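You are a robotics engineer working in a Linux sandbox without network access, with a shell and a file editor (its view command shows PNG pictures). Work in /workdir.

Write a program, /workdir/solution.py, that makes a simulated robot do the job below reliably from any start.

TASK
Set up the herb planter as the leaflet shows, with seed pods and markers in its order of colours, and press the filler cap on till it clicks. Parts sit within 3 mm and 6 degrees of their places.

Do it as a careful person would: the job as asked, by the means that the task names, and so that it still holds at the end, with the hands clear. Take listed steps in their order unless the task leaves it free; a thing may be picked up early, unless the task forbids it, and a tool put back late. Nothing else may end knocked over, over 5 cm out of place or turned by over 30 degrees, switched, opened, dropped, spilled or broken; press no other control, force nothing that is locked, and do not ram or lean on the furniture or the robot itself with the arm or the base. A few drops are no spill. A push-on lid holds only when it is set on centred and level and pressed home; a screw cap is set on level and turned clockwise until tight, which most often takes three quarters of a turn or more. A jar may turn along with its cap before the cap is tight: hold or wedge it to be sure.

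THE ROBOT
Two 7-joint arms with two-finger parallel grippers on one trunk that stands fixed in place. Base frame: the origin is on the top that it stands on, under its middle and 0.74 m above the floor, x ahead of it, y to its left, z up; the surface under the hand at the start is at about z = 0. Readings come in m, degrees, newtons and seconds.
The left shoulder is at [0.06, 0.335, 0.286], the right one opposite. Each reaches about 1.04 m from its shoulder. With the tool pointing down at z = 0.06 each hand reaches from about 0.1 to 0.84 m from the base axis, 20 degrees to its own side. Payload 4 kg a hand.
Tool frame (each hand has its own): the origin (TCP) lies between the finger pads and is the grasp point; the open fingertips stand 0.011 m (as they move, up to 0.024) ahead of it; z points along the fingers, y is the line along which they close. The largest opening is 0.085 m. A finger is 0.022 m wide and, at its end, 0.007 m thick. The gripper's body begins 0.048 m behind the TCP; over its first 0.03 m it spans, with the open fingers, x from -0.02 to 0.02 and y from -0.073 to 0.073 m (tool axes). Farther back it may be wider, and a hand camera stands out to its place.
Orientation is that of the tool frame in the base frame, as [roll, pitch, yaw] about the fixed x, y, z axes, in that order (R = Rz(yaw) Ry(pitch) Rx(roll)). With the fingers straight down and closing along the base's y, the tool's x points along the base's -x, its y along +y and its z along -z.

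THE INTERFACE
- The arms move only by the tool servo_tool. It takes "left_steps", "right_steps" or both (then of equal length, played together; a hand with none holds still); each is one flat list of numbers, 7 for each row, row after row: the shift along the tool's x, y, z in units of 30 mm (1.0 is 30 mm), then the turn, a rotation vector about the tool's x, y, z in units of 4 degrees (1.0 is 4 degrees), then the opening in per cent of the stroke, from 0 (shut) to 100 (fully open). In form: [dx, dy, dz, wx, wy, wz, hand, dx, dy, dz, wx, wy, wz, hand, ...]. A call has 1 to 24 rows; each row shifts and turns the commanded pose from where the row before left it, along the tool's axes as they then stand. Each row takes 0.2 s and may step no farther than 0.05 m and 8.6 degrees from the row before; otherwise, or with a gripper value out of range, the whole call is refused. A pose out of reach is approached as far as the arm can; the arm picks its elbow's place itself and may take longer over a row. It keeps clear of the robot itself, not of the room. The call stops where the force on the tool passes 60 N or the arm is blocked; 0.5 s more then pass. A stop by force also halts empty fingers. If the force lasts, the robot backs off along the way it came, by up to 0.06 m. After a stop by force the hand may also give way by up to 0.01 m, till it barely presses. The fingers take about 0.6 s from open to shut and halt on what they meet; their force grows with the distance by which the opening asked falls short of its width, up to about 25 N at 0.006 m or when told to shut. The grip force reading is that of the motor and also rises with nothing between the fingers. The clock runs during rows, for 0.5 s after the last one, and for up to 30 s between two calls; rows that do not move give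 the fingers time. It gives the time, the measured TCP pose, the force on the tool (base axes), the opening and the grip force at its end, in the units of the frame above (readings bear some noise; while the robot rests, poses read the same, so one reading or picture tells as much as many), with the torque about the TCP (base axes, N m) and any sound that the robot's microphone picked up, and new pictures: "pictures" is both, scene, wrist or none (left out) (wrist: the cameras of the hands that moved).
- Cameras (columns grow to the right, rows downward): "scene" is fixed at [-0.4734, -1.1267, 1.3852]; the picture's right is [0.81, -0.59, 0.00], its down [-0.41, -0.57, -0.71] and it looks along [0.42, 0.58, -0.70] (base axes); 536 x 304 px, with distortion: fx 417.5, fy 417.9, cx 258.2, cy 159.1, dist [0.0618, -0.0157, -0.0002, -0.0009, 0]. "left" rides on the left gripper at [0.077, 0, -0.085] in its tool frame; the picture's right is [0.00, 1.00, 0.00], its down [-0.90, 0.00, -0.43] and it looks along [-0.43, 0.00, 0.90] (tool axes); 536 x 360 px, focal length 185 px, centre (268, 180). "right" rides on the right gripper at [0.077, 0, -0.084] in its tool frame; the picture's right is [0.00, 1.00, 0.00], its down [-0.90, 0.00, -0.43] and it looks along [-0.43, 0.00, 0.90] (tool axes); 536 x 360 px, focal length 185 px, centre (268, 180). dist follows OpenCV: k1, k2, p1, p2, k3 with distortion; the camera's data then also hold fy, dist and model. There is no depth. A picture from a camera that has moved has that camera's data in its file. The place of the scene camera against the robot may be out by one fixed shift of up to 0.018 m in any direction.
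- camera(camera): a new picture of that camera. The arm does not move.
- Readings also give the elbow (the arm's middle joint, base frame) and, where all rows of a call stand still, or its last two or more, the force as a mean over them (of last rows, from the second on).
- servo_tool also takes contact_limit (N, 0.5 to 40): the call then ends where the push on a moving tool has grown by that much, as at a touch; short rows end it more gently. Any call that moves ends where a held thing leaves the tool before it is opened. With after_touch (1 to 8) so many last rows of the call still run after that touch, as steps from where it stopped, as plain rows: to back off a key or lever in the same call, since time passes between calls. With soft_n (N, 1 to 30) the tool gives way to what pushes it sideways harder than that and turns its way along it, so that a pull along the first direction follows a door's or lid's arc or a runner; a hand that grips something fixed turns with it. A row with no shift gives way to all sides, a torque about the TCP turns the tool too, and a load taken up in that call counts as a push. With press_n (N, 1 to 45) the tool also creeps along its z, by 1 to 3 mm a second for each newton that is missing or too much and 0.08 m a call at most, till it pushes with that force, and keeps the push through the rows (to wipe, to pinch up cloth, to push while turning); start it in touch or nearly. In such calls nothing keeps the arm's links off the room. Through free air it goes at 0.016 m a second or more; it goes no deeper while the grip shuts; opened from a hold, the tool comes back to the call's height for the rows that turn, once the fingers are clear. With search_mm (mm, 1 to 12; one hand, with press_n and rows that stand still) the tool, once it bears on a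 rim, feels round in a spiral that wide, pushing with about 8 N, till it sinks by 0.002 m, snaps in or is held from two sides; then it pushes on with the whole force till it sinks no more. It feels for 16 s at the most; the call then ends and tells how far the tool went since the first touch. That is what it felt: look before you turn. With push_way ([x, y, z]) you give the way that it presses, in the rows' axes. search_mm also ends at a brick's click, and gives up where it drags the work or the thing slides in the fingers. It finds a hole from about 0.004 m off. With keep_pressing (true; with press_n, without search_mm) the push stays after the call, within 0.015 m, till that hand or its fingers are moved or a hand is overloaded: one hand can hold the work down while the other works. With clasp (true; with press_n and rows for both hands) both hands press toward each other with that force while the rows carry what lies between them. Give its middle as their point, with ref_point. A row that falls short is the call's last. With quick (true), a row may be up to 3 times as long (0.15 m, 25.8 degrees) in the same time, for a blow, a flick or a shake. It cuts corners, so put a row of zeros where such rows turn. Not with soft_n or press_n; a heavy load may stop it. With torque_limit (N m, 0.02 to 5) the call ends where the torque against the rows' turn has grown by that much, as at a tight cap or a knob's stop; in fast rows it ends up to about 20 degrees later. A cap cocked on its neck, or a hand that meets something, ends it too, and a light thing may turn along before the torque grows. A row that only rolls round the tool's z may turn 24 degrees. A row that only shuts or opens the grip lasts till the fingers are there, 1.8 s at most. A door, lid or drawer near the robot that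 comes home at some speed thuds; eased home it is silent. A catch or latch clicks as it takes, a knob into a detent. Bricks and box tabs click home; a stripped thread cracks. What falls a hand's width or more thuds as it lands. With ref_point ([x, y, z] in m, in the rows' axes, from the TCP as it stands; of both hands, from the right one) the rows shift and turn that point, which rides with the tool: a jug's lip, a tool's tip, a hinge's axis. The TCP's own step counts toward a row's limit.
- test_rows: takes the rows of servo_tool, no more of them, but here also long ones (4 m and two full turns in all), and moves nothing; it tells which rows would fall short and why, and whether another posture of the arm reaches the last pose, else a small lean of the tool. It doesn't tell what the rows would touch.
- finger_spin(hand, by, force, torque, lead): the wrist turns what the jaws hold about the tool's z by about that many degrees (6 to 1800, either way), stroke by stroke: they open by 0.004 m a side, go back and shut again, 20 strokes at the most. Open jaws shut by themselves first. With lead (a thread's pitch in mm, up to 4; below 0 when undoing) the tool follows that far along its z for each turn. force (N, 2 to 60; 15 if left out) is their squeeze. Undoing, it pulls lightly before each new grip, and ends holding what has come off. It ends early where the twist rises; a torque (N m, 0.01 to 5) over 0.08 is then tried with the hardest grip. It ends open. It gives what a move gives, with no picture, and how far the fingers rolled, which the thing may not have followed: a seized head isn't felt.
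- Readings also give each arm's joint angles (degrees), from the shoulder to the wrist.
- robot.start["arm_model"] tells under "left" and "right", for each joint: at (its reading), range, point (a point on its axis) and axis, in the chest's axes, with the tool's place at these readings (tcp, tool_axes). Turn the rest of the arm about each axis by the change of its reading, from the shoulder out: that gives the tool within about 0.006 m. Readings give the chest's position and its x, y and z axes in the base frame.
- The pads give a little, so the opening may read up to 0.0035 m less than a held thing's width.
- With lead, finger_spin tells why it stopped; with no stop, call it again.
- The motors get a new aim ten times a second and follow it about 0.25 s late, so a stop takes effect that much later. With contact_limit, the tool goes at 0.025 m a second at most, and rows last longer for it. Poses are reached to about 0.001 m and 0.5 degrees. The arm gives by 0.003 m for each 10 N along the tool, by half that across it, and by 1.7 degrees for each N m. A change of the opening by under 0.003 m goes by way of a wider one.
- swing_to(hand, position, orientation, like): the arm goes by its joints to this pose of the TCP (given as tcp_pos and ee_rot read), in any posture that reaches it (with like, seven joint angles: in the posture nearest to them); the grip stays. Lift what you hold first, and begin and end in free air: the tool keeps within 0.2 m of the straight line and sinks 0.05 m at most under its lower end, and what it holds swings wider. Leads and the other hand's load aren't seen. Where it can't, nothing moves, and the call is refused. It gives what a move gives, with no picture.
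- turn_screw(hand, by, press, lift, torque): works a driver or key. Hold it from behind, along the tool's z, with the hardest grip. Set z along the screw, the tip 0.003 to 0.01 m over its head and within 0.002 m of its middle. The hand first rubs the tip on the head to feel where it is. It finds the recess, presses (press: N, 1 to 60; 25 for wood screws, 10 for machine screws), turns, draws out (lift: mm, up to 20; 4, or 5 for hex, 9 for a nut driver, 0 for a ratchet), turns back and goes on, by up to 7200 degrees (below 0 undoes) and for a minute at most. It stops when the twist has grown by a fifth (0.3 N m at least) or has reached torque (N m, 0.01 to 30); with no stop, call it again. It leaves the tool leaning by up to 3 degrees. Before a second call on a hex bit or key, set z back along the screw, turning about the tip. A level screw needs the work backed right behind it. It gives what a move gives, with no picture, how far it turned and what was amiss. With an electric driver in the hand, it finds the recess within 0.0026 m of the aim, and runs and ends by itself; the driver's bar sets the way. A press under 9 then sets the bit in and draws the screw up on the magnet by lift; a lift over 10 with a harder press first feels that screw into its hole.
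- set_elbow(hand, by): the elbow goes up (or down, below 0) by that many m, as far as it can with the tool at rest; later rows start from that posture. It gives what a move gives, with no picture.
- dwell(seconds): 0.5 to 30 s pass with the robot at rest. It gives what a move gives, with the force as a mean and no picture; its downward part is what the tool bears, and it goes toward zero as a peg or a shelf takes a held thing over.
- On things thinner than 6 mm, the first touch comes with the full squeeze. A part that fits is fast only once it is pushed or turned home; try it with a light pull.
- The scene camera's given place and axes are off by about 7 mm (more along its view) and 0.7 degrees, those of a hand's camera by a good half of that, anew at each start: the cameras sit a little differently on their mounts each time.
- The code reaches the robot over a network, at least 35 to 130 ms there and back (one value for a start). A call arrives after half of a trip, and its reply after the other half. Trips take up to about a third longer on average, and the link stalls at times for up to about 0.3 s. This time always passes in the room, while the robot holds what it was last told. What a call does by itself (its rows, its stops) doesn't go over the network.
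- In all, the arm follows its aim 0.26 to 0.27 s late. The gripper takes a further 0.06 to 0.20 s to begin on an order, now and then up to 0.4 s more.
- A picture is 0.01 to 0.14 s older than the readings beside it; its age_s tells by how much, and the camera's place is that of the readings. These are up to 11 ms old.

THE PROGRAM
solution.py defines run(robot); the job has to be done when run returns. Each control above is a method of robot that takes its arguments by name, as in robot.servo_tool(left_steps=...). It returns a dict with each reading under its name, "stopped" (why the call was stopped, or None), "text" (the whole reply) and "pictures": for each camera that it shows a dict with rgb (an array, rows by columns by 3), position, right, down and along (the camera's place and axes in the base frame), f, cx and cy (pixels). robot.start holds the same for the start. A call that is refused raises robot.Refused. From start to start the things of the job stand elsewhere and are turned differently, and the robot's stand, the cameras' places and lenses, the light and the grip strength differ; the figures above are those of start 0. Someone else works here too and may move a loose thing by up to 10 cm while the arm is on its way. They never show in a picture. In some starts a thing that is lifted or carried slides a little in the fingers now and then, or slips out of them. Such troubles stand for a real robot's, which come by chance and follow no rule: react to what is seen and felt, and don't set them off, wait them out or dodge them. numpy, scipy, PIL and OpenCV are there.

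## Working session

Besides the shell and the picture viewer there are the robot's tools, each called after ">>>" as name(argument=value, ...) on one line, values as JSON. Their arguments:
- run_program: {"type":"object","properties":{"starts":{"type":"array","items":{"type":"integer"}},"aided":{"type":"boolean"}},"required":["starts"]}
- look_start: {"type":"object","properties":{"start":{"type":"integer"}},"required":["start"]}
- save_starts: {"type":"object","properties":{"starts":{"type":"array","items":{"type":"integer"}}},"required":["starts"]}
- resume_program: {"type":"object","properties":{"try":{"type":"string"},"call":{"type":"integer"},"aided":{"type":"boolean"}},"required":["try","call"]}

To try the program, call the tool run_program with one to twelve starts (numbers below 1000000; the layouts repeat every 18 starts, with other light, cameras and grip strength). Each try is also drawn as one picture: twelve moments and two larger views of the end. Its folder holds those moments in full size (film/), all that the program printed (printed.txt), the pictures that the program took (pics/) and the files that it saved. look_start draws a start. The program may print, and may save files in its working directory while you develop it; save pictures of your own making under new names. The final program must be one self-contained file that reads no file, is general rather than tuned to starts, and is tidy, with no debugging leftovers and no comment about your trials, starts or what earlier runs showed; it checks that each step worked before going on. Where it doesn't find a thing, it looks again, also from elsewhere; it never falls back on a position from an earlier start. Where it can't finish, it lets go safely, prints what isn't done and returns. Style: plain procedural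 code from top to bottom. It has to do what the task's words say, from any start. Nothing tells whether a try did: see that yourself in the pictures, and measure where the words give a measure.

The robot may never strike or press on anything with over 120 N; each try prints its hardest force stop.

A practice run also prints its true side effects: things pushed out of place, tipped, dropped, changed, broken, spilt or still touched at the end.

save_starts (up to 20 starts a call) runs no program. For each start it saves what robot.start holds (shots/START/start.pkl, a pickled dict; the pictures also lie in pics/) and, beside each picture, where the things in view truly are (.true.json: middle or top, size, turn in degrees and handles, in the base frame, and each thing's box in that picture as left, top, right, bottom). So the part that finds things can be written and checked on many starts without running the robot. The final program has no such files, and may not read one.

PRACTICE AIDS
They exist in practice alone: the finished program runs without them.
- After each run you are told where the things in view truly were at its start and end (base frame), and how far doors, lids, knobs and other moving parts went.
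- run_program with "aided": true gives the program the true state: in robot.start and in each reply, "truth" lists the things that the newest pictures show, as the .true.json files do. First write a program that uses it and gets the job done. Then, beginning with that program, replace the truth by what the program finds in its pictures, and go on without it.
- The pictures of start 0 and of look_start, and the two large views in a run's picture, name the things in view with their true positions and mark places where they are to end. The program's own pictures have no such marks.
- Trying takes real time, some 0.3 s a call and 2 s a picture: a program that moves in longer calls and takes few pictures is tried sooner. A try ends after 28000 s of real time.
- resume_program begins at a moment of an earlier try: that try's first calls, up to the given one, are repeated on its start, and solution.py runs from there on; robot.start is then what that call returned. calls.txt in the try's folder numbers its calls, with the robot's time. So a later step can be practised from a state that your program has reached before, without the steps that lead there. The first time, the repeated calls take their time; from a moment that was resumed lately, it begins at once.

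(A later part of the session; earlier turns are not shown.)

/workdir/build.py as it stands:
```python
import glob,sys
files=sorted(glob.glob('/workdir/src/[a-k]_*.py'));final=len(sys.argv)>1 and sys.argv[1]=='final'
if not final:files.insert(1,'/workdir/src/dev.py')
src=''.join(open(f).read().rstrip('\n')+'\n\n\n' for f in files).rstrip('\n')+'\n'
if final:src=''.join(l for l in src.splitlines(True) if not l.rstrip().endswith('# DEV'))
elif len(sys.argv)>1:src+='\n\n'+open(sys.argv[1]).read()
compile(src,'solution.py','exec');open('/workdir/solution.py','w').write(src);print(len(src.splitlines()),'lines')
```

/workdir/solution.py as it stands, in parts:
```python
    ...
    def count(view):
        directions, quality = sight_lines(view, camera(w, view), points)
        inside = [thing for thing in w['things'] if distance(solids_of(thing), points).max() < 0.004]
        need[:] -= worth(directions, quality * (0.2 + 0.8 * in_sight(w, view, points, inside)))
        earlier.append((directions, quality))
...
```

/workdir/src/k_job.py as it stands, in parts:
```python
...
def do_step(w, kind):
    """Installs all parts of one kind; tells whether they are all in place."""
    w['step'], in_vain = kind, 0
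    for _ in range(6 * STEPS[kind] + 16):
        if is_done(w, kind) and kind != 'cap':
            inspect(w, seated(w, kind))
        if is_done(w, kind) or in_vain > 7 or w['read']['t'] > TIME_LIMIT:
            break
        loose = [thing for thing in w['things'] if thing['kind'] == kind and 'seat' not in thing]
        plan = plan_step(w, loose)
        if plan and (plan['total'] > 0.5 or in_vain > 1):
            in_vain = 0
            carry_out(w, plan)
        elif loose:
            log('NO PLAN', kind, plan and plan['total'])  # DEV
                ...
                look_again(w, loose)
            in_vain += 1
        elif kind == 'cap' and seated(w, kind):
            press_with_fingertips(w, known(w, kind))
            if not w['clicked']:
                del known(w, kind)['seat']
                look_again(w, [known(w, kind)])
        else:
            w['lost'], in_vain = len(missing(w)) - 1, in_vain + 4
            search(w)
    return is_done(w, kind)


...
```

```bash
cd /workdir && sed -i 's/in_vain > 7 or/in_vain > 9 or/; s/in_vain + 4$/in_vain + 5/' src/k_job.py && python build.py final && awk 'length>120{print FILENAME": "FNR": "$0}' solution.py; python - <<'E'
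import ast,re
s=open('/workdir/solution.py').read();t=ast.parse(s)
names=[n.name for n in t.body if isinstance(n,ast.FunctionDef)]+[x.id for n in t.body if isinstance(n,ast.Assign) for a in n.targets for x in ast.walk(a) if isinstance(x,ast.Name)]
used=[n.id for n in ast.walk(t) if isinstance(n,ast.Name) and isinstance(n.ctx,ast.Load)]
print('unused',[n for n in names if n not in used]);print('dups',[n for n in set(names) if names.count(n)>1])
import builtins
for f in t.body:
    if isinstance(f,ast.FunctionDef):
        st={n.id for n in ast.walk(f) if isinstance(n,ast.Name) and isinstance(n.ctx,ast.Store)}|{a.arg for n in ast.walk(f) if isinstance(n,ast.arguments) for a in n.args+n.kwonlyargs+[x for x in (n.vararg,n.kwarg) if x]}|{n.name for n in ast.walk(f) if isinstance(n,(ast.FunctionDef,ast.ExceptHandler))}
        ld={n.id for n in ast.walk(f) if isinstance(n,ast.Name) and isinstance(n.ctx,ast.Load)}
        u=st-ld-{'_',f.name,None};und=ld-st-set(names)-set(dir(builtins))-{'np','cv2','itertools','functools','ndimage','minimize','Rotation','least_squares'}
        sh=(st-{f.name})&set(names)
        if u or und or sh:print(f.name,'unused',u,'undefined',und,'shadows',sh)
print([m for m in('least_squares','minimize') if used.count(m)==0])
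print(re.findall(r"w\[('\w+')\]",s).__len__(),sorted(set(re.findall(r"w\['(\w+)'\]",s))))
E
```

```text
2007 lines
solution.py: 132: GRIPS = dict(deck=(8, 11), cap=(27.5, 8.7), gauge=(13.5, 58), cup=(40, 50.6), pod=(35, 58.5), marker=(4, 29), dome=(47.5, 21))
solution.py: 340:     return [column(w, hand, 0.6 * margin), rod(w['arm'][hand]['shoulder'] - 2 * margin * UP, elbow, 0.055 + 1.6 * margin),
solution.py: 470:     return np.concatenate([np.linspace(a, b, int((abs(b - a) / degrees).max()) + 2)[1:] for a, b in zip(stops, stops[1:])])
solution.py: 474:     """Yields ways to a pose that touch nothing, short and roomy ones first; each is the joint angles to pass through."""
solution.py: 553:     lumps = [[(x * half, side * y, z) for z, inner, outer, half in sections[k:k + 2] for x in (-1, 1) for y in (inner, outer)]
solution.py: 611:         seen[seen] = distance(solids, points[seen, None] + reach[..., None] * unit(ray)[:, None], 0.001).min(1) > -0.0005
solution.py: 812:     return [cv2.resize(np.float32(in_sight(w, view, coarse.reshape(-1, 3))).reshape(coarse.shape[:2]), size) for view in views]
solution.py: 854:         tilts = [turn(axis, degrees) for degrees in (25, 55, 90, 125, 155) for axis in np.eye(3)[:1 if kind in ROUND else 2]]
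solution.py: 874:     if (sunk or abs(lowest(thing) - floor) < 0.004) and abs(tilt(thing) - rest) < dict(deck=0, dome=5).get(thing['kind'], 9):
solution.py: 978:         if best['sure'] > (dict(ring=0.5, blue=1).get(tone, 0.75) if way == 'standing' else dict(ring=0.45).get(tone, 0.62)):
solution.py: 1016:             inside = distance(solids_of_all(w['things']) + stands + w['room'][4:], crown(thing) / 2 + middle(thing) / 2) < 0.001
solution.py: 1123:     boxes = [cv2.minAreaRect(cells[patches == k][:, :2] * 1000) for k in np.flatnonzero(np.bincount(patches.ravel()) > 1500) if k]
solution.py: 1137:     return np.minimum(abs(distance(w['boards'], points * [1, 1, 0] - 0.09 * UP)), distance(w['holders'].values(), points))
solution.py: 1253:     thing['p'], thing['R'] = np.r_[middle(thing)[:2], z], turn(unit(cross(thing['R'][:, 2], UP)), tilt(thing)) @ thing['R']
solution.py: 1330:     """Looks for the parts that are newly missing: round a place first, then all over the table, then from more sides."""
solution.py: 1411:     fallen = solids_of_all(each for each in w['things'] if each['kind'] == kind and 'seat' not in each and each is not thing)
solution.py: 1572:     return [stop for stop in stops if distance(neighbours(w, thing), points_in_hand(kind, (stop['p'], stop['R']))).min() > 0.015]
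solution.py: 1586:                 onward = [[(x, *seat_pose(w, thing['kind'], x)) for x in free_columns(w, thing['kind']) if belongs(w, thing, x)]]
solution.py: 1613:             skew = np.linalg.norm(np.maximum(np.maximum(a.min(0) - b.max(0), b.min(0) - a.max(0)), 0)) / (across + 0.001)
solution.py: 1615:                 yield across, centre + R @ [aside, mid, tip - fingertip(across)], R, 30 * depth - 15 * abs(aside) - 2 * skew
solution.py: 1626:         options.append(dict(total=score[k], hand=hand, thing=thing, across=across[k], gap=gap, spin=np.eye(3), rough=True,
solution.py: 1655:         if distance(around, path).min() < min(distance(around, body).min(), 0) - 0.002 or end[0] < w['table'][0][0] + 0.05:
solution.py: 1661:         for start, but, cost in ((behind, None, 4 * (behind[2] > centre[2] + 0.003)), (crown(thing) + 0.002 * UP, thing, 0.3)):
solution.py: 1681:         if not follow(w, hand, line((p, R), clear, R, 0.007) + line((clear, R), top, R, 0.025)) and not w['read']['stopped']:
solution.py: 1839:             rest(w, hand, 6, press_n=force, push_way=(-pose(w, hand)[1][2]).tolist(), **dict(search_mm=feel) if feel else {})
solution.py: 2005:     undone = [f'{count - len(seated(w, kind))} x {kind}' for kind, count in STEPS.items() if len(seated(w, kind)) < count]
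unused ['name']
dups []
swing unused {'refusal'} undefined set() shadows set()
outline unused set() undefined set() shadows {'run'}
find_edges unused set() undefined set() shadows {'level'}
ground unused set() undefined set() shadows {'rest'}
ring_layers unused set() undefined set() shadows {'level'}
plan_nudge unused set() undefined set() shadows {'touch'}
['least_squares']
207 ['arm', 'blocks', 'boards', 'centre', 'clicked', 'failed', 'flat', 'focal', 'free', 'gap', 'hand', 'heard', 'held', 'holders', 'leaflet', 'lost', 'mount', 'order', 'park', 'read', 'rgb', 'robot', 'room', 'sheet', 'step', 'table', 'things', 'time', 'tool', 'views']
```

```bash
cd /workdir && ls && ls src && wc -l src/* solution.py && awk 'length>120 {print FILENAME": "FNR": "length}' solution.py | head -40 && cat build.py
```

```text
an.sh
ba0.py
ba1.py
ba2.py
build.py
crops.py
dv.py
e1.py
e10.py
e2.py
e3.py
e4.py
e5.py
e6.py
e7.py
e8.py
e9.py
ed.py
lg.sh
lib0.py
lib1.py
mont.py
pics
runs
shots
sim0.py
solution.py
src
st1.py
st2.py
st3.py
start0
sv.py
t1.py
t10.py
t11.py
t12.py
t13.py
t14.py
t15.py
t16.py
t17.py
t18.py
t19.py
t2.py
t20.py
t21.py
t22.py
t23.py
t24.py
t25.py
t26.py
t27.py
t28.py
t29.py
t3.py
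t30.py
t31.py
t32.py
t33.py
t34.py
t35.py
t36.py
t4.py
t5.py
t6.py
t7.py
t8.py
t9.py
tmp
v0.py
x1.py
x2.py
x3.py
a_geometry.py
b_parts.py
c_arm.py
d_vision.py
dev.py
e_finding.py
f_room.py
g_looking.py
h_planning.py
i_handling.py
k_job.py
m0.py
t_phys.py
t_survey.py
    89 src/a_geometry.py
   148 src/b_parts.py
   287 src/c_arm.py
   218 src/d_vision.py
    24 src/dev.py
   282 src/e_finding.py
   123 src/f_room.py
   263 src/g_looking.py
   266 src/h_planning.py
   215 src/i_handling.py
   144 src/k_job.py
    83 src/m0.py
    50 src/t_phys.py
    24 src/t_survey.py
  2007 solution.py
  4223 total
solution.py: 132: 126
solution.py: 340: 122
solution.py: 470: 123
solution.py: 474: 121
solution.py: 553: 126
solution.py: 611: 121
solution.py: 812: 127
solution.py: 854: 125
solution.py: 874: 125
solution.py: 978: 125
solution.py: 1016: 128
solution.py: 1123: 130
solution.py: 1137: 122
solution.py: 1253: 123
solution.py: 1330: 121
solution.py: 1411: 125
solution.py: 1572: 129
solution.py: 1586: 129
solution.py: 1613: 121
solution.py: 1615: 124
solution.py: 1626: 122
solution.py: 1655: 123
solution.py: 1661: 127
solution.py: 1681: 125
solution.py: 1839: 125
solution.py: 2005: 122
import glob,sys
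files=sorted(glob.glob('/workdir/src/[a-k]_*.py'));final=len(sys.argv)>1 and sys.argv[1]=='final'
if not final:files.insert(1,'/workdir/src/dev.py')
src=''.join(open(f).read().rstrip('\n')+'\n\n\n' for f in files).rstrip('\n')+'\n'
if final:src=''.join(l for l in src.splitlines(True) if not l.rstrip().endswith('# DEV'))
elif len(sys.argv)>1:src+='\n\n'+open(sys.argv[1]).read()
compile(src,'solution.py','exec');open('/workdir/solution.py','w').write(src);print(len(src.splitlines()),'lines')
```

```bash
cd /workdir && cat src/a_geometry.py src/b_parts.py src/dev.py src/c_arm.py
```

```text
"""Sets up the herb planter: deck, filler cap, float gauge, cups, seed pods, markers, domes."""
import functools
import itertools

import cv2
import numpy as np
from scipy import ndimage
from scipy.optimize import least_squares, minimize
from scipy.spatial.transform import Rotation

UP = np.array([0.0, 0.0, 1.0])
HANDS = ('left', 'right')
OPEN = 0.085


# ---------------------------------------------------------------- geometry

def unit(v):
    return v / np.maximum(np.linalg.norm(v, axis=-1, keepdims=True), 1e-9)


def dot(a, b):
    return (a * b).sum(-1)


def cross(a, b):
    a, b, after, before = np.asarray(a), np.asarray(b), [1, 2, 0], [2, 0, 1]
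    return a.take(after, -1) * b.take(before, -1) - a.take(before, -1) * b.take(after, -1)


def angle(a, b):
    return np.degrees(np.arccos(np.clip(dot(unit(a), unit(b)), -1, 1)))


def swept(a, b, axis):
    """The angle from a to b about an axis, with its sign."""
    return np.degrees(np.arctan2(dot(cross(a, b), axis), dot(np.asarray(a), b)))


def turn(axis, degrees):
    """Rotation matrix (or a stack of them) about an axis."""
    vector = np.asarray(degrees, float)[..., None] * np.asarray(axis, float)
    return Rotation.from_rotvec(vector.reshape(-1, 3), degrees=True).as_matrix().reshape(vector.shape + (3,))


def pointing_down(yaw, lean=0.0):
    """Tool axes with the fingers down; a lean swings them away from the camera's side."""
    return turn(UP, yaw) @ np.diag([-1.0, 1.0, -1.0]) @ turn([0, 1, 0], -np.asarray(lean))


def piece(z0, z1, r0=0.0, r1=None, half=(0, 0), at=(0, 0), tone=None):
    """A convex piece, given in mm: a rectangle widened by radius r0 at height z0 and by r1 at z1."""
    r1 = r0 if r1 is None else r1
    a = (np.arange(32) + 0.5) * np.pi / 16
    out = np.c_[np.cos(a), np.sin(a)]
    rings = [np.c_[at + np.sign(out) * half + r * out * 1.003, np.full(32, z)] for z, r in ((z0, r0), (z1, r1))]
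    return dict(rings=np.array(rings) / 1000, centre=np.r_[at, (z0 + z1) / 2] / 1000,
                half=np.r_[half, (z1 - z0) / 2] / 1000, radius=max(r0, r1) / 1000, tone=tone)


def rod(a, b, radius):
    """A solid (centre, axes, half sizes, radius) round the line from a to b."""
    z = unit(b - a)
    x = unit(cross(z, [0.6, 0.8, 0.0]))
    return (a + b) / 2, np.c_[x, cross(z, x), z], np.array([0, 0, np.linalg.norm(b - a) / 2]), radius


def half_space(point, inward):
    """A solid that fills all behind a plane."""
    return rod(np.asarray(point, float), point - 2.0 * np.asarray(inward), 3.0)


def distance(solids, points, far=0.1):
    """Distance from each point to the nearest solid, below zero inside; at most `far`."""
    flat = points.reshape(-1, 3).astype(np.float32)
    best = np.full(len(flat), far, np.float32)
    low, high = flat.min(0, initial=9) - far, flat.max(0, initial=-9) + far
    for centre, axes, half, radius in solids:
        if (np.maximum(low - centre, centre - high) > abs(axes) @ (half + [radius, radius, 0])).any():
            continue
        q = np.abs(flat @ np.float32(axes) - np.float32(centre @ axes)) - np.float32(half)
        near = np.flatnonzero((q[:, 0] < radius + far) & (q[:, 1] < radius + far) & (q[:, 2] < far))
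        x, y, z = q[near].T
        side = np.hypot(np.maximum(x, 0), np.maximum(y, 0)) + np.minimum(np.maximum(x, y), 0) - radius
        away = np.hypot(np.maximum(side, 0), np.maximum(z, 0)) + np.minimum(np.maximum(side, z), 0)
        best[near] = np.minimum(best[near], away)
    return best.reshape(points.shape[:-1])


# ---------------------------------------------------------------- the parts

COLOURS = ('green', 'purple', 'yellow', 'red')
TINTS = ((-0.4, 0.8, -0.4), (0.1, -0.75, 0.65), (0.5, 0.3, -0.8), (0.8, -0.4, -0.4))
# The leaflet's steps in their order: the kind of part and how many of it.
STEPS = dict(deck=1, cap=1, gauge=1, cup=4, pod=4, marker=4, dome=4)
COLUMNS = (-108, -42, 42, 108)
DECK_TOP, LEDGE = 4.4, 60.4

# Each part is a few convex pieces round its z axis, from its foot up; 'own' is a pod's or marker's colour.
SHAPES = {
    'tank': [piece(0, 66.1, 3.6, 5.3, half=(140, 54.5), tone='tank')],
    'deck': [piece(DECK_TOP - 0.1, DECK_TOP, half=(140, 55), tone='white'), piece(DECK_TOP, 33, half=(4, 20))]
    + [piece(DECK_TOP, 16, half=(10, 5), at=(x, -39)) for x in COLUMNS],
    'cap': [piece(5.4, 18.6, 13.5, tone='blue'), piece(18.6, 20.5, 13.5, 12.1, tone='blue'),
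            piece(0, 5.4, 8.9, tone='blue')],
    'gauge': [piece(53, 77.5, 6.6, tone='orange'), piece(77.5, 80.5, 6.6, 5, tone='orange'),
              piece(50, 53, 11, tone='white'), piece(0, 50, 6.8, 7, tone='white')],
    'cup': [piece(0, 46.3, 14, 20.2, tone='black'), piece(46.3, 49.4, 24, tone='black'),
            piece(49.4, 59.4, 19.3, tone='black')],
    'pod': [piece(44.5, 68, 17.7, tone='own'), piece(0, 44.5, 11.8, 17.6, tone='brown')],
    'marker': [piece(18.6, 42.2, half=(15.7, 1.9), tone='own'), piece(12, 18.6, half=(6, 1.9), tone='own'),
               piece(0, 12, half=(6, 1.9), tone='own')],
    'dome': [piece(0, 6.3, 24, tone='white'), piece(6.3, 35.5, 24, 22.8, tone='clear'),
             piece(35.5, 39, 22.8, 17, tone='clear')],
}
ROUND = ('cap', 'gauge', 'cup', 'pod', 'dome')
# Round holes through the first piece: x, y and radius.
HOLES = {'deck': [(x, 4, 21.2) for x in COLUMNS] + [(-75, 40, 7.55), (75, 38, 10.5)], 'dome': [(0, 0, 21.5)]}
# The tilts at which a part can lie when it has fallen over.
LYING = dict(cap=(90, 49), gauge=(85.5,), cup=(78,), pod=(83,), marker=(90,), dome=(90,))
# The tone by which a part without a colour of its own is found.
MARKS = dict(cap='blue', gauge='orange', cup='black', dome='ring')
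# The share of a part's outline that has to show for it to count as still there, as seated, and as surely known.
WEAK_MATCH = dict(deck=0.45, cap=0.45, gauge=0.4, cup=0.45, pod=0.45, marker=0.33, dome=0.33)
SEAT_MATCH = dict(deck=0.55, cap=0.55, gauge=0.45, cup=0.6, pod=0.5, marker=0.53, dome=0.38)
GOOD_MATCH = dict(deck=0.55, cap=0.68, gauge=0.5, cup=0.68, pod=0.62, marker=0.6, dome=0.45)
# Heights that loose parts stand on: the table and the boards on it.
FLOORS = (0.0, 0.008)
# Nothing on the table is this high; the hands and what they hold travel above it.
CRUISE = 0.115
# In mm: the width that the fingers hold, and how far above the foot they have to stay.
GRIPS = dict(deck=(8, 11), cap=(27.5, 8.7), gauge=(13.5, 58), cup=(40, 50.6), pod=(35, 58.5), marker=(4, 29), dome=(47.5, 21))
# The same for a hold lower down, good enough to move a part out of an awkward place.
WAISTS = dict(cup=(36, 10), pod=(31, 8), gauge=(13.8, 15))
# In mm: where the foot ends in the deck's frame (x is None where the column gives it).
SEATS = dict(deck=(0, 0, LEDGE), cap=(75, 38, -1.6), gauge=(-75, 40, -45.6), cup=(None, 4, -41.9),
             pod=(None, 4, -39), marker=(None, -39.5, 4.6), dome=(None, 4, 7.5))
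# In mm: how deep a part goes into its seat, and how far short it may stop without being caught on the rim.
DEPTHS = dict(deck=(6, 3.5), cap=(8, 10), gauge=(50, 12), cup=(46, 11), pod=(57, 12), marker=(14, 7), dome=(22, 6.5))
# In mm: the spacing, along and across the deck, of the places at which a part that is caught on a rim is tried.
HOPS = dict(deck=(1.5, 1.5), cap=(1.5, 1.5), gauge=(1.1, 1.1), cup=(3, 3), pod=(3, 3), marker=(1.5, 0.8), dome=(2, 2))


def new_thing(kind, p, R, colour=None):
    return dict(kind=kind, colour=colour, p=np.array(p, float), R=np.array(R, float))


def name(thing):
    return f"{thing['colour']} {thing['kind']}" if thing['colour'] else thing['kind']


def tone_of(thing, part):
    return thing['colour'] if part['tone'] == 'own' else part['tone']


@functools.lru_cache
def corners(kind):
    return np.concatenate([part['rings'].reshape(-1, 3) for part in SHAPES[kind]])


def to_world(thing, points):
    return thing['p'] + np.asarray(points) @ thing['R'].T


def middle(thing):
    return to_world(thing, UP * corners(thing['kind'])[:, 2].max() / 2)


def lowest(thing):
    return to_world(thing, corners(thing['kind']))[:, 2].min()


def highest(thing):
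    return to_world(thing, corners(thing['kind']))[:, 2].max()


def crown(thing):
    return np.r_[middle(thing)[:2], highest(thing)]


def tilt(thing):
    return float(angle(thing['R'][:, 2], UP))


def solids_of(thing):
    return [(to_world(thing, part['centre']), thing['R'], part['half'], part['radius'])
            for part in SHAPES[thing['kind']]]


def solids_of_all(things):
    return [solid for thing in things for solid in solids_of(thing)]


def alike(w, kind, colour):
    """The known parts that have the same tone as one of this kind and colour."""
    return [thing for thing in w['things'] if (thing['colour'] == colour if colour else thing['kind'] == kind)]


def known(w, kind):
    return next((thing for thing in w['things'] if thing['kind'] == kind), None)


def seated(w, kind):
    return [thing for thing in w['things'] if thing['kind'] == kind and 'seat' in thing]


def seat_pose(w, kind, column_x):
    """Where a part's foot and axes are to end: on the tank for the deck, on the deck for the others."""
    base, (x, y, z) = known(w, 'tank' if kind == 'deck' else 'deck'), SEATS[kind]
    return to_world(base, np.divide([column_x if x is None else x, y, z], 1000)), base['R'].copy()


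def free_columns(w, kind):
    return [x for x in COLUMNS[:STEPS[kind]] if all(thing['seat'] != x for thing in seated(w, kind))]


def belongs(w, thing, column_x):
    return not thing['colour'] or w['order'][COLUMNS.index(column_x)] == thing['colour']


def forget(w, thing):
    w['things'] = [each for each in w['things'] if each is not thing]


def points_in_hand(kind, hold):
    """Points on a part in the tool frame, for a hold: the part's foot and axes in that frame."""
    points = corners(kind)[::3]
    if kind == 'deck':
        points = np.array(list(itertools.product(np.linspace(-0.14, 0.14, 13), np.linspace(-0.055, 0.055, 5), [0])))
    return hold[0] + points @ hold[1].T


def load_points(w, hand):
    held = w['held'].get(hand)
    return points_in_hand(held['kind'], held['hold']) if held else None


import pickle, time  # DEV
TRUTH={}  # DEV
def log(*a):  # DEV
    print(*[np.round(x,4) if isinstance(x,(np.ndarray,float,np.floating)) else x for x in a])  # DEV
def trace(w,h,poses,options):  # DEV
    r=w['read'];p1,R1=pose(w,h);p,R=poses[-1];w['calls']=w.get('calls',0)+1  # DEV
    print('   .',h[0],r['t'],'n',len(poses),'p',np.round(p1,3),'err',np.round((p1-p)*1000,1),np.round(np.degrees(Rotation.from_matrix(R.T@R1).magnitude()),1),'elb %.0f'%(1000*np.linalg.norm(posture(w,h,p1,R1)['elbow']-r[h+'_elbow'])),'q7',r[h+'_joint angles'][6],'F',r[h+'_force'],'w',r[h+'_gripper_width'],{k:v for k,v in options.items() if k!='pictures'} or '',(r['stopped'] or '')[:110],{k:v for k,v in r.items() if not k.startswith(('left','right','chest','stopped')) and k not in('text','t','pictures','truth')} or '')  # DEV
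def dump(w,h,reply):  # DEV
    w['n']=w.get('n',0)+1;w['truth']=reply.get('truth') or []  # DEV
    for t in w['truth']:TRUTH[t['name'],tuple(t['centre'])]=t  # DEV
    print('   pic',w['n'])  # DEV
    st={k:w.get(k) for k in('mount','things','room','table','sheet','leaflet','park','held','order','failed','gap','boards','holders','step','lost')}  # DEV
    pickle.dump({'hand':h,'rgb':reply['pictures'][h]['rgb'],'pic':{k:v for k,v in reply['pictures'][h].items() if k!='rgb'},'r':{k:v for k,v in reply.items() if k not in('pictures','text')},'state':st},open('v%03d.pkl'%w['n'],'wb'))  # DEV
def audit(w,things=None):  # DEV
    out=[]  # DEV
    for t in things or w['things']:  # DEV
        key=dict(deck='deck',cup='pod cup',dome='dome',cap='filler',gauge='float gauge',pod='seed pod',marker='marker',tank='xx')[t['kind']];herb=dict(green='basil',purple='chive',yellow='dill',red='thyme').get(t['colour'],'')  # DEV
        c=[x for x in(w.get('truth',[]) if things else TRUTH.values()) if key in x['name'] and herb in x['name']]  # DEV
        if c:x=min(c,key=lambda x:np.linalg.norm(x['centre']-middle(t)));out.append('%s %s tilt %.0f/%.0f'%(name(t),np.round((middle(t)-x['centre'])*1000,1),tilt(t),x['tilt']))  # DEV
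    if out or not things:print('  AUDIT','; '.join(out),'' if things else missing(w))  # DEV
def finish(w):  # DEV
    print('END t',w['read']['t'],'calls',w.get('calls'),'pics',w.get('n'));print(' '*2500)  # DEV


# ---------------------------------------------------------------- the arms

# The robot keeps its arms about this much farther apart than their size needs.
ARM_MARGIN = 0.025
# Ways round things in a swing: at which shares of it the hand is shifted, and how far inward, aside and upward.
DETOURS = sorted(itertools.product(((0.5,), (0.02, 0.98)), (0, 0.08, -0.08, 0.2), (0, 0.1, -0.1), (0, 0.05, 0.12, 0.2)),
                 key=lambda way: abs(way[1]) + abs(way[2]) + way[3] + 0.1 * len(way[0]))
TRUNK = [rod(np.zeros(3), np.array([0, 0, 0.11]), 0.055),
         (np.array([-0.02, 0, 0.09]), np.eye(3), np.array([0.06, 0.02, 0.025]), 0.02),
         rod(np.array([0, 0, 0.1]), np.array([-0.2, 0, 0.6]), 0.025)]


def begin(robot):
    """The program's state: latest readings, arm models and all that is known about the table."""
    w = dict(robot=robot, read=robot.start, arm={}, gap={}, mount={}, views=[], things=[], room=[], held={},
             park={}, holders={}, failed=[], heard='', step='deck', lost=0, clicked=False)
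    for hand in HANDS:
        model, chest = robot.start['arm_model'][hand], robot.start['chest position']
        points, tcp = np.add(model['point'], chest), np.add(model['tcp'], chest)
        w['arm'][hand] = dict(
            joints=np.array(model['at']), limits=np.array(model['range'])[:, 1], points=points, tcp=tcp,
            axes=unit(np.array(model['axis'])), tool=np.array(model['tool_axes']).T,
            shoulder=np.r_[points[0, :2], points[1, 2]],
            upper=np.linalg.norm(points[3] - points[1]), fore=np.linalg.norm(points[5] - points[3]),
            wrist=np.linalg.norm(tcp - points[5]))
        w['gap'][hand] = OPEN
        w['mount'][hand] = np.zeros(6)
    return w


def other(hand):
    return HANDS[hand == 'left']


def pose(w, hand):
    axes = Rotation.from_euler('xyz', w['read'][hand + '_ee_rot'], degrees=True).as_matrix()
    return np.array(w['read'][hand + '_tcp_pos'], float), axes


def width(w, hand):
    return w['read'][hand + '_gripper_width']


def fingertip(gap):
    """How far the fingertips stand ahead of the TCP at this opening."""
    return 0.011 + 0.05715 * (np.sqrt(1 - ((gap / 2 - 0.0057) / 0.05715) ** 2) - np.cos(0.7))


def finger_sections(gap):
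    """Cross-sections of one finger and its links: z, inner y, outer y, half width in x."""
    g, z = gap / 2, fingertip(gap)
    return np.array([[z, g, g + 0.007, 0.011], [z - 0.007, g, g + 0.0135, 0.011], [z - 0.037, g, g + 0.0135, 0.011],
                     [z - 0.043, g, g + 0.031, 0.014], [-0.072, 0.008, 0.057 + 0.4 * g, 0.02],
                     [-0.1, 0.0, 0.057 + 0.4 * g, 0.02]])


@functools.lru_cache
def hand_points(gap):
    """Points on the gripper and its camera in the tool frame, and the room to leave round each."""
    sections = finger_sections(gap)
    points = []
    for behind in (0, 3.5, 7, 13, 20, 28, 37, 43, 52, 64, 78, 94, 110):
        z = sections[0, 0] - behind / 1000
        inner, outer, half = (np.interp(-z, -sections[:, 0], sections[:, k]) for k in (1, 2, 3))
        along, across = (7, 4) if behind in (0, 7) else (3, 2)
        for side in (-1, 1):
            points += itertools.product(np.linspace(-half, half, along), side * np.linspace(inner, outer, across), [z])
    points += itertools.product((-0.015, 0.015), (-0.015, 0, 0.015), (-0.052,))
    points += itertools.product((0.05, 0.07, 0.09), (-0.022, 0, 0.022), (-0.08,))
    points += itertools.product((0.1,), (-0.022, 0, 0.022), (-0.105, -0.125))
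    points = np.array(points)
    return points, np.interp(-points[:, 2], [0.0, 0.08], [0.0, 0.008])


def posture(w, hand, p, R):
    """Elbow, wrist and joint figures of the arm for tool poses (p, R), with the elbow upright."""
    arm, z = w['arm'][hand], R[..., 2]
    wrist = p - arm['wrist'] * z
    span = np.linalg.norm(wrist - arm['shoulder'], axis=-1, keepdims=True)
    along = (wrist - arm['shoulder']) / span
    left = unit(cross(UP, along))
    ahead = (arm['upper'] ** 2 - arm['fore'] ** 2 + span ** 2) / (2 * span)
    upper = ahead * along + np.sqrt(np.maximum(arm['upper'] ** 2 - ahead ** 2, 0)) * cross(along, left)
    fore = unit(wrist - arm['shoulder'] - upper)
    back = np.where(abs(swept(left, cross(fore, z), fore)) > 130, -1, 1)
    out = unit(fore - z * dot(fore, z)[..., None]) * back[..., None]
    return dict(wrist=wrist, elbow=arm['shoulder'] + upper, span=span[..., 0],
                bearing=swept([1, 0, 0], along * [1, 1, 0], UP), rise=swept(UP, upper, left), fold=angle(upper, fore),
                twist=swept(left, cross(out, z), fore), bend=back * angle(fore, z),
                roll=swept(-out, R[..., 0], -z) % 360, back=back)


def ease(w, hand, p, R):
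    """How far poses lie within the joints' ranges, roughly in degrees; below zero they are out of reach."""
    g = posture(w, hand, p, R)
    return np.min([(g['span'] - 0.256) * 300, (0.718 - g['span']) * 300, abs(g['bend']) - 14, 108 - abs(g['bend']),
                   (g['roll'] - 10) * 0.6, 346 - g['roll'], 80 + 40 * g['back'] - abs(g['twist'])], axis=0)


def arm_solids(w, hand, p, R, elbow=None, margin=0.0):
    g = posture(w, hand, p, R)
    elbow = g['elbow'] if elbow is None else np.array(elbow)
    return [column(w, hand, 0.6 * margin), rod(w['arm'][hand]['shoulder'] - 2 * margin * UP, elbow, 0.055 + 1.6 * margin),
            rod(elbow, g['wrist'], 0.055 + margin), rod(g['wrist'] - 0.05 * R[:, 2], p - 0.1 * R[:, 2], 0.05 + margin),
            (p + R @ [0.04, 0, -0.05], R, np.array([0.06, 0.07, 0.075]), 0.005)]


def column(w, hand, margin=0.0):
    shoulder = w['arm'][hand]['shoulder']
    return rod(shoulder * [1, 1, 0], shoulder + 0.05 * UP, 0.058 + margin)


def obstacles(w, hand, but=None, parked=False):
    """All that this hand has to keep clear of, with the other arm where it is, or parked."""
    far = other(hand)
    arm = (arm_solids(w, far, *w['park'][far], margin=ARM_MARGIN) if parked and w['park'] else
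           arm_solids(w, far, *pose(w, far), w['read'][far + '_elbow'], ARM_MARGIN))
    things = solids_of_all(thing for thing in w['things'] if thing is not but and thing is not w['held'].get(hand))
    return w['room'] + TRUNK + arm + things


def clearance(w, hand, p, R, gap, solids, load=None, elbow=None):
    """Free room, up to 0.025 m, round the hand, its load (points in the tool frame) and the arm at poses (p, R)."""
    (points, margins), own = hand_points(gap), solids + [column(w, hand)]
    tips = margins < 0.002
    groups = [(points[tips], margins[tips]), (points[~tips], margins[~tips]),
              (np.outer(np.linspace(-0.115, -0.31, 8), UP), 0.052)] + ([] if load is None else [(load, 0)])
    rooms = [(distance(own, p[:, None] + points @ R.transpose(0, 2, 1), 0.025 + np.max(margins)) - margins).min(1)
             for points, margins in groups]
    g, t = posture(w, hand, p, R), np.linspace(0, 1, 7)[1:, None, None]
    elbow = g['elbow'] if elbow is None else elbow
    links = np.concatenate([elbow * t + end * (1 - t) for end in (w['arm'][hand]['shoulder'], g['wrist'])])
    return np.min(rooms + [distance(solids, links).min(0) - 0.07], axis=0)


def forward(arm, joints):
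    """Tool positions, tool axes and elbows for rows of joint angles."""
    frames = np.tile(np.eye(4), (len(joints), 1, 1))
    for i, (point, axis) in enumerate(zip(arm['points'], arm['axes'])):
        if i == 3:
            elbow = frames[:, :3] @ np.r_[point, 1]
        step = np.tile(np.eye(4), (len(joints), 1, 1))
        step[:, :3, :3] = turn(axis, joints[:, i] - arm['joints'][i])
        step[:, :3, 3] = point - step[:, :3, :3] @ point
        frames = frames @ step
    return frames[:, :3] @ np.r_[arm['tcp'], 1], frames[:, :3, :3] @ arm['tool'], elbow


def joints_for(w, hand, p, R):
    """Rows of joint angles for tool poses, with the elbow upright."""
    aim, side = p, 1 if hand == 'right' else -1
    for _ in range(4):
        g = posture(w, hand, aim, R)
        joints = np.c_[side * g['bearing'], g['rise'], np.zeros(len(p)), g['fold'], -side * g['twist'], g['bend'],
                       side * (g['roll'] - 180)]
        aim = aim + p - forward(w['arm'][hand], joints)[0]
    return joints


# ---------------------------------------------------------------- moving

def rows_for(start, poses, gap):
    (p, R), rows = start, []
    for p1, R1 in poses:
        spin = Rotation.from_matrix(R.T @ R1).as_rotvec(degrees=True)
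        rows += [*(R.T @ (p1 - p) / 0.03), *(spin / 4), 100 * min(gap / OPEN, 1)]
        p, R = p1, R1
    return [float(x) for x in rows]


def play(w, hand, poses, **options):
    """One servo call through these poses, counted from the measured pose; returns its reply."""
    rows = rows_for(pose(w, hand), poses, w['gap'][hand])
    w['read'] = w['robot'].servo_tool(**{hand + '_steps': rows}, **options)
    w['heard'] += w['read'].get('heard') or ''
    trace(w, hand, poses, options)  # DEV
    return w['read']


def reachable(w, hand, poses):
    """Asks the robot whether it would get through these poses."""
    rows = rows_for(pose(w, hand), poses, w['gap'][hand])
    text = w['robot'].test_rows(**{hand + '_steps': rows})['text']
    log('   test', text[:200])  # DEV
    return 'hand would fall short' not in text


def rest(w, hand, rows=1, **options):
    return play(w, hand, [pose(w, hand)] * rows, **options)


def grip(w, hand, gap):
    w['gap'][hand] = gap
    rest(w, hand)


def is_at(w, hand, p, R):
    p1, R1 = pose(w, hand)
    return np.linalg.norm(p1 - p) < 0.012 and Rotation.from_matrix(R.T @ R1).magnitude() < np.radians(4)


def line(start, p, R, step=0.035, degrees=7):
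    spin = Rotation.from_matrix(start[1].T @ R).as_rotvec(degrees=True)
    count = int(max(np.linalg.norm(p - start[0]) / step, np.linalg.norm(spin) / degrees)) + 1
    return [(start[0] + (p - start[0]) * t, start[1] @ turn(spin, t)) for t in np.linspace(0, 1, count + 1)[1:]]


def follow(w, hand, poses, chunk=16, **options):
    """Plays the poses in as many calls as it takes; tells whether the last one was reached."""
    poses = [each for a, b in zip(poses[:1] + poses, poses) for each in line(a, *b, 0.049, 8.4)]
    for first in range(0, len(poses), chunk):
        part = poses[first:first + chunk]
        rows = (line(pose(w, hand), *part[0], 0.049, 8.4) + part[1:])[:24]
        if play(w, hand, rows, **options)['stopped'] or not is_at(w, hand, *rows[-1]):
            return False
    return is_at(w, hand, *poses[-1])


def go(w, hand, p, R=None, step=0.035, **options):
    """A straight move."""
    start = pose(w, hand)
    return follow(w, hand, line(start, p, start[1] if R is None else R, step), 22, **options)


def settle(w, hand, p, R, within=0.0004, axes=2):
    """Works off the error that is left after a move: sideways, or along all three axes."""
    for _ in range(5):
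        now = pose(w, hand)[0]
        if np.linalg.norm((now - p)[:axes]) < within or not go(w, hand, np.r_[p[:axes], now[axes:]], R):
            return


def between(stops, degrees):
    """Rows of joint angles on the straight lines through these stops, no more than `degrees` apart."""
    return np.concatenate([np.linspace(a, b, int((abs(b - a) / degrees).max()) + 2)[1:] for a, b in zip(stops, stops[1:])])


def routes(w, hand, p, R):
    """Yields ways to a pose that touch nothing, short and roomy ones first; each is the joint angles to pass through."""
    arm, load, gap = w['arm'][hand], load_points(w, hand), max(w['gap'][hand], width(w, hand))
    solids = obstacles(w, hand) + [half_space(UP * CRUISE, UP)]

    def room_on(path):
        places, axes, elbows = forward(arm, path)
        return clearance(w, hand, places, axes, gap, solids, load, elbows).min()
    start, goal = np.array(w['read'][hand + '_joint angles']), joints_for(w, hand, p[None], R[None])[0]
    wanted, tight = min(0.012, room_on(np.array([start, goal])) - 0.001), []
    for shares, inward, aside, upward in DETOURS:
        places, axes, _ = forward(arm, start + np.outer(shares, goal - start))
        out = unit((places - arm['shoulder']) * [1, 1, 0])
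        vias = joints_for(w, hand, places - inward * out + aside * cross(UP, out) + upward * UP, axes)
        stops = np.array([start, *(vias if inward or aside or upward else []), goal])
        if (abs(stops[1:-1]) < arm['limits'] - 4).all():
            room, legs = room_on(between(stops, [3] * 6 + [7])), between(stops, [60] * 6 + [360])
            if room >= wanted:
                yield legs
            elif room > min(0.002, wanted - 0.002):
                tight.append((room, legs))
    yield from (legs for _, legs in sorted(tight, key=lambda way: -way[0]))


def swing(w, hand, joints):
    """Turns the joints evenly to these angles; tells whether they got there."""
    (p,), (R,), _ = forward(w['arm'][hand], joints[None])
    try:
        w['read'] = w['robot'].swing_to(hand=hand, position=p.tolist(), like=joints.tolist(),
                                        orientation=Rotation.from_matrix(R).as_euler('xyz', degrees=True).tolist())
    except w['robot'].Refused as refusal:
        log('swing refused', hand, p, joints, str(refusal)[:300])  # DEV
        w['read'] = dict(w['read'], stopped=None)
        return False
    trace(w, hand, [(p, R)], dict(swing=np.round(w['read'][hand + '_joint angles'] - joints).astype(int).tolist()))  # DEV
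    return not w['read']['stopped'] and is_at(w, hand, p, R)


def travel(w, hand, p, R):
    """Moves through free air to a pose; tells whether the hand got there."""
    for passed_over in (0, 2, 8):
        legs = next(itertools.islice(routes(w, hand, p, R), passed_over, None), None)
        if legs is None:
            log('no route', hand, p)  # DEV
            return False
        if all(swing(w, hand, joints) for joints in legs):
            return True
        if w['read']['stopped']:
            return False
    return False
```

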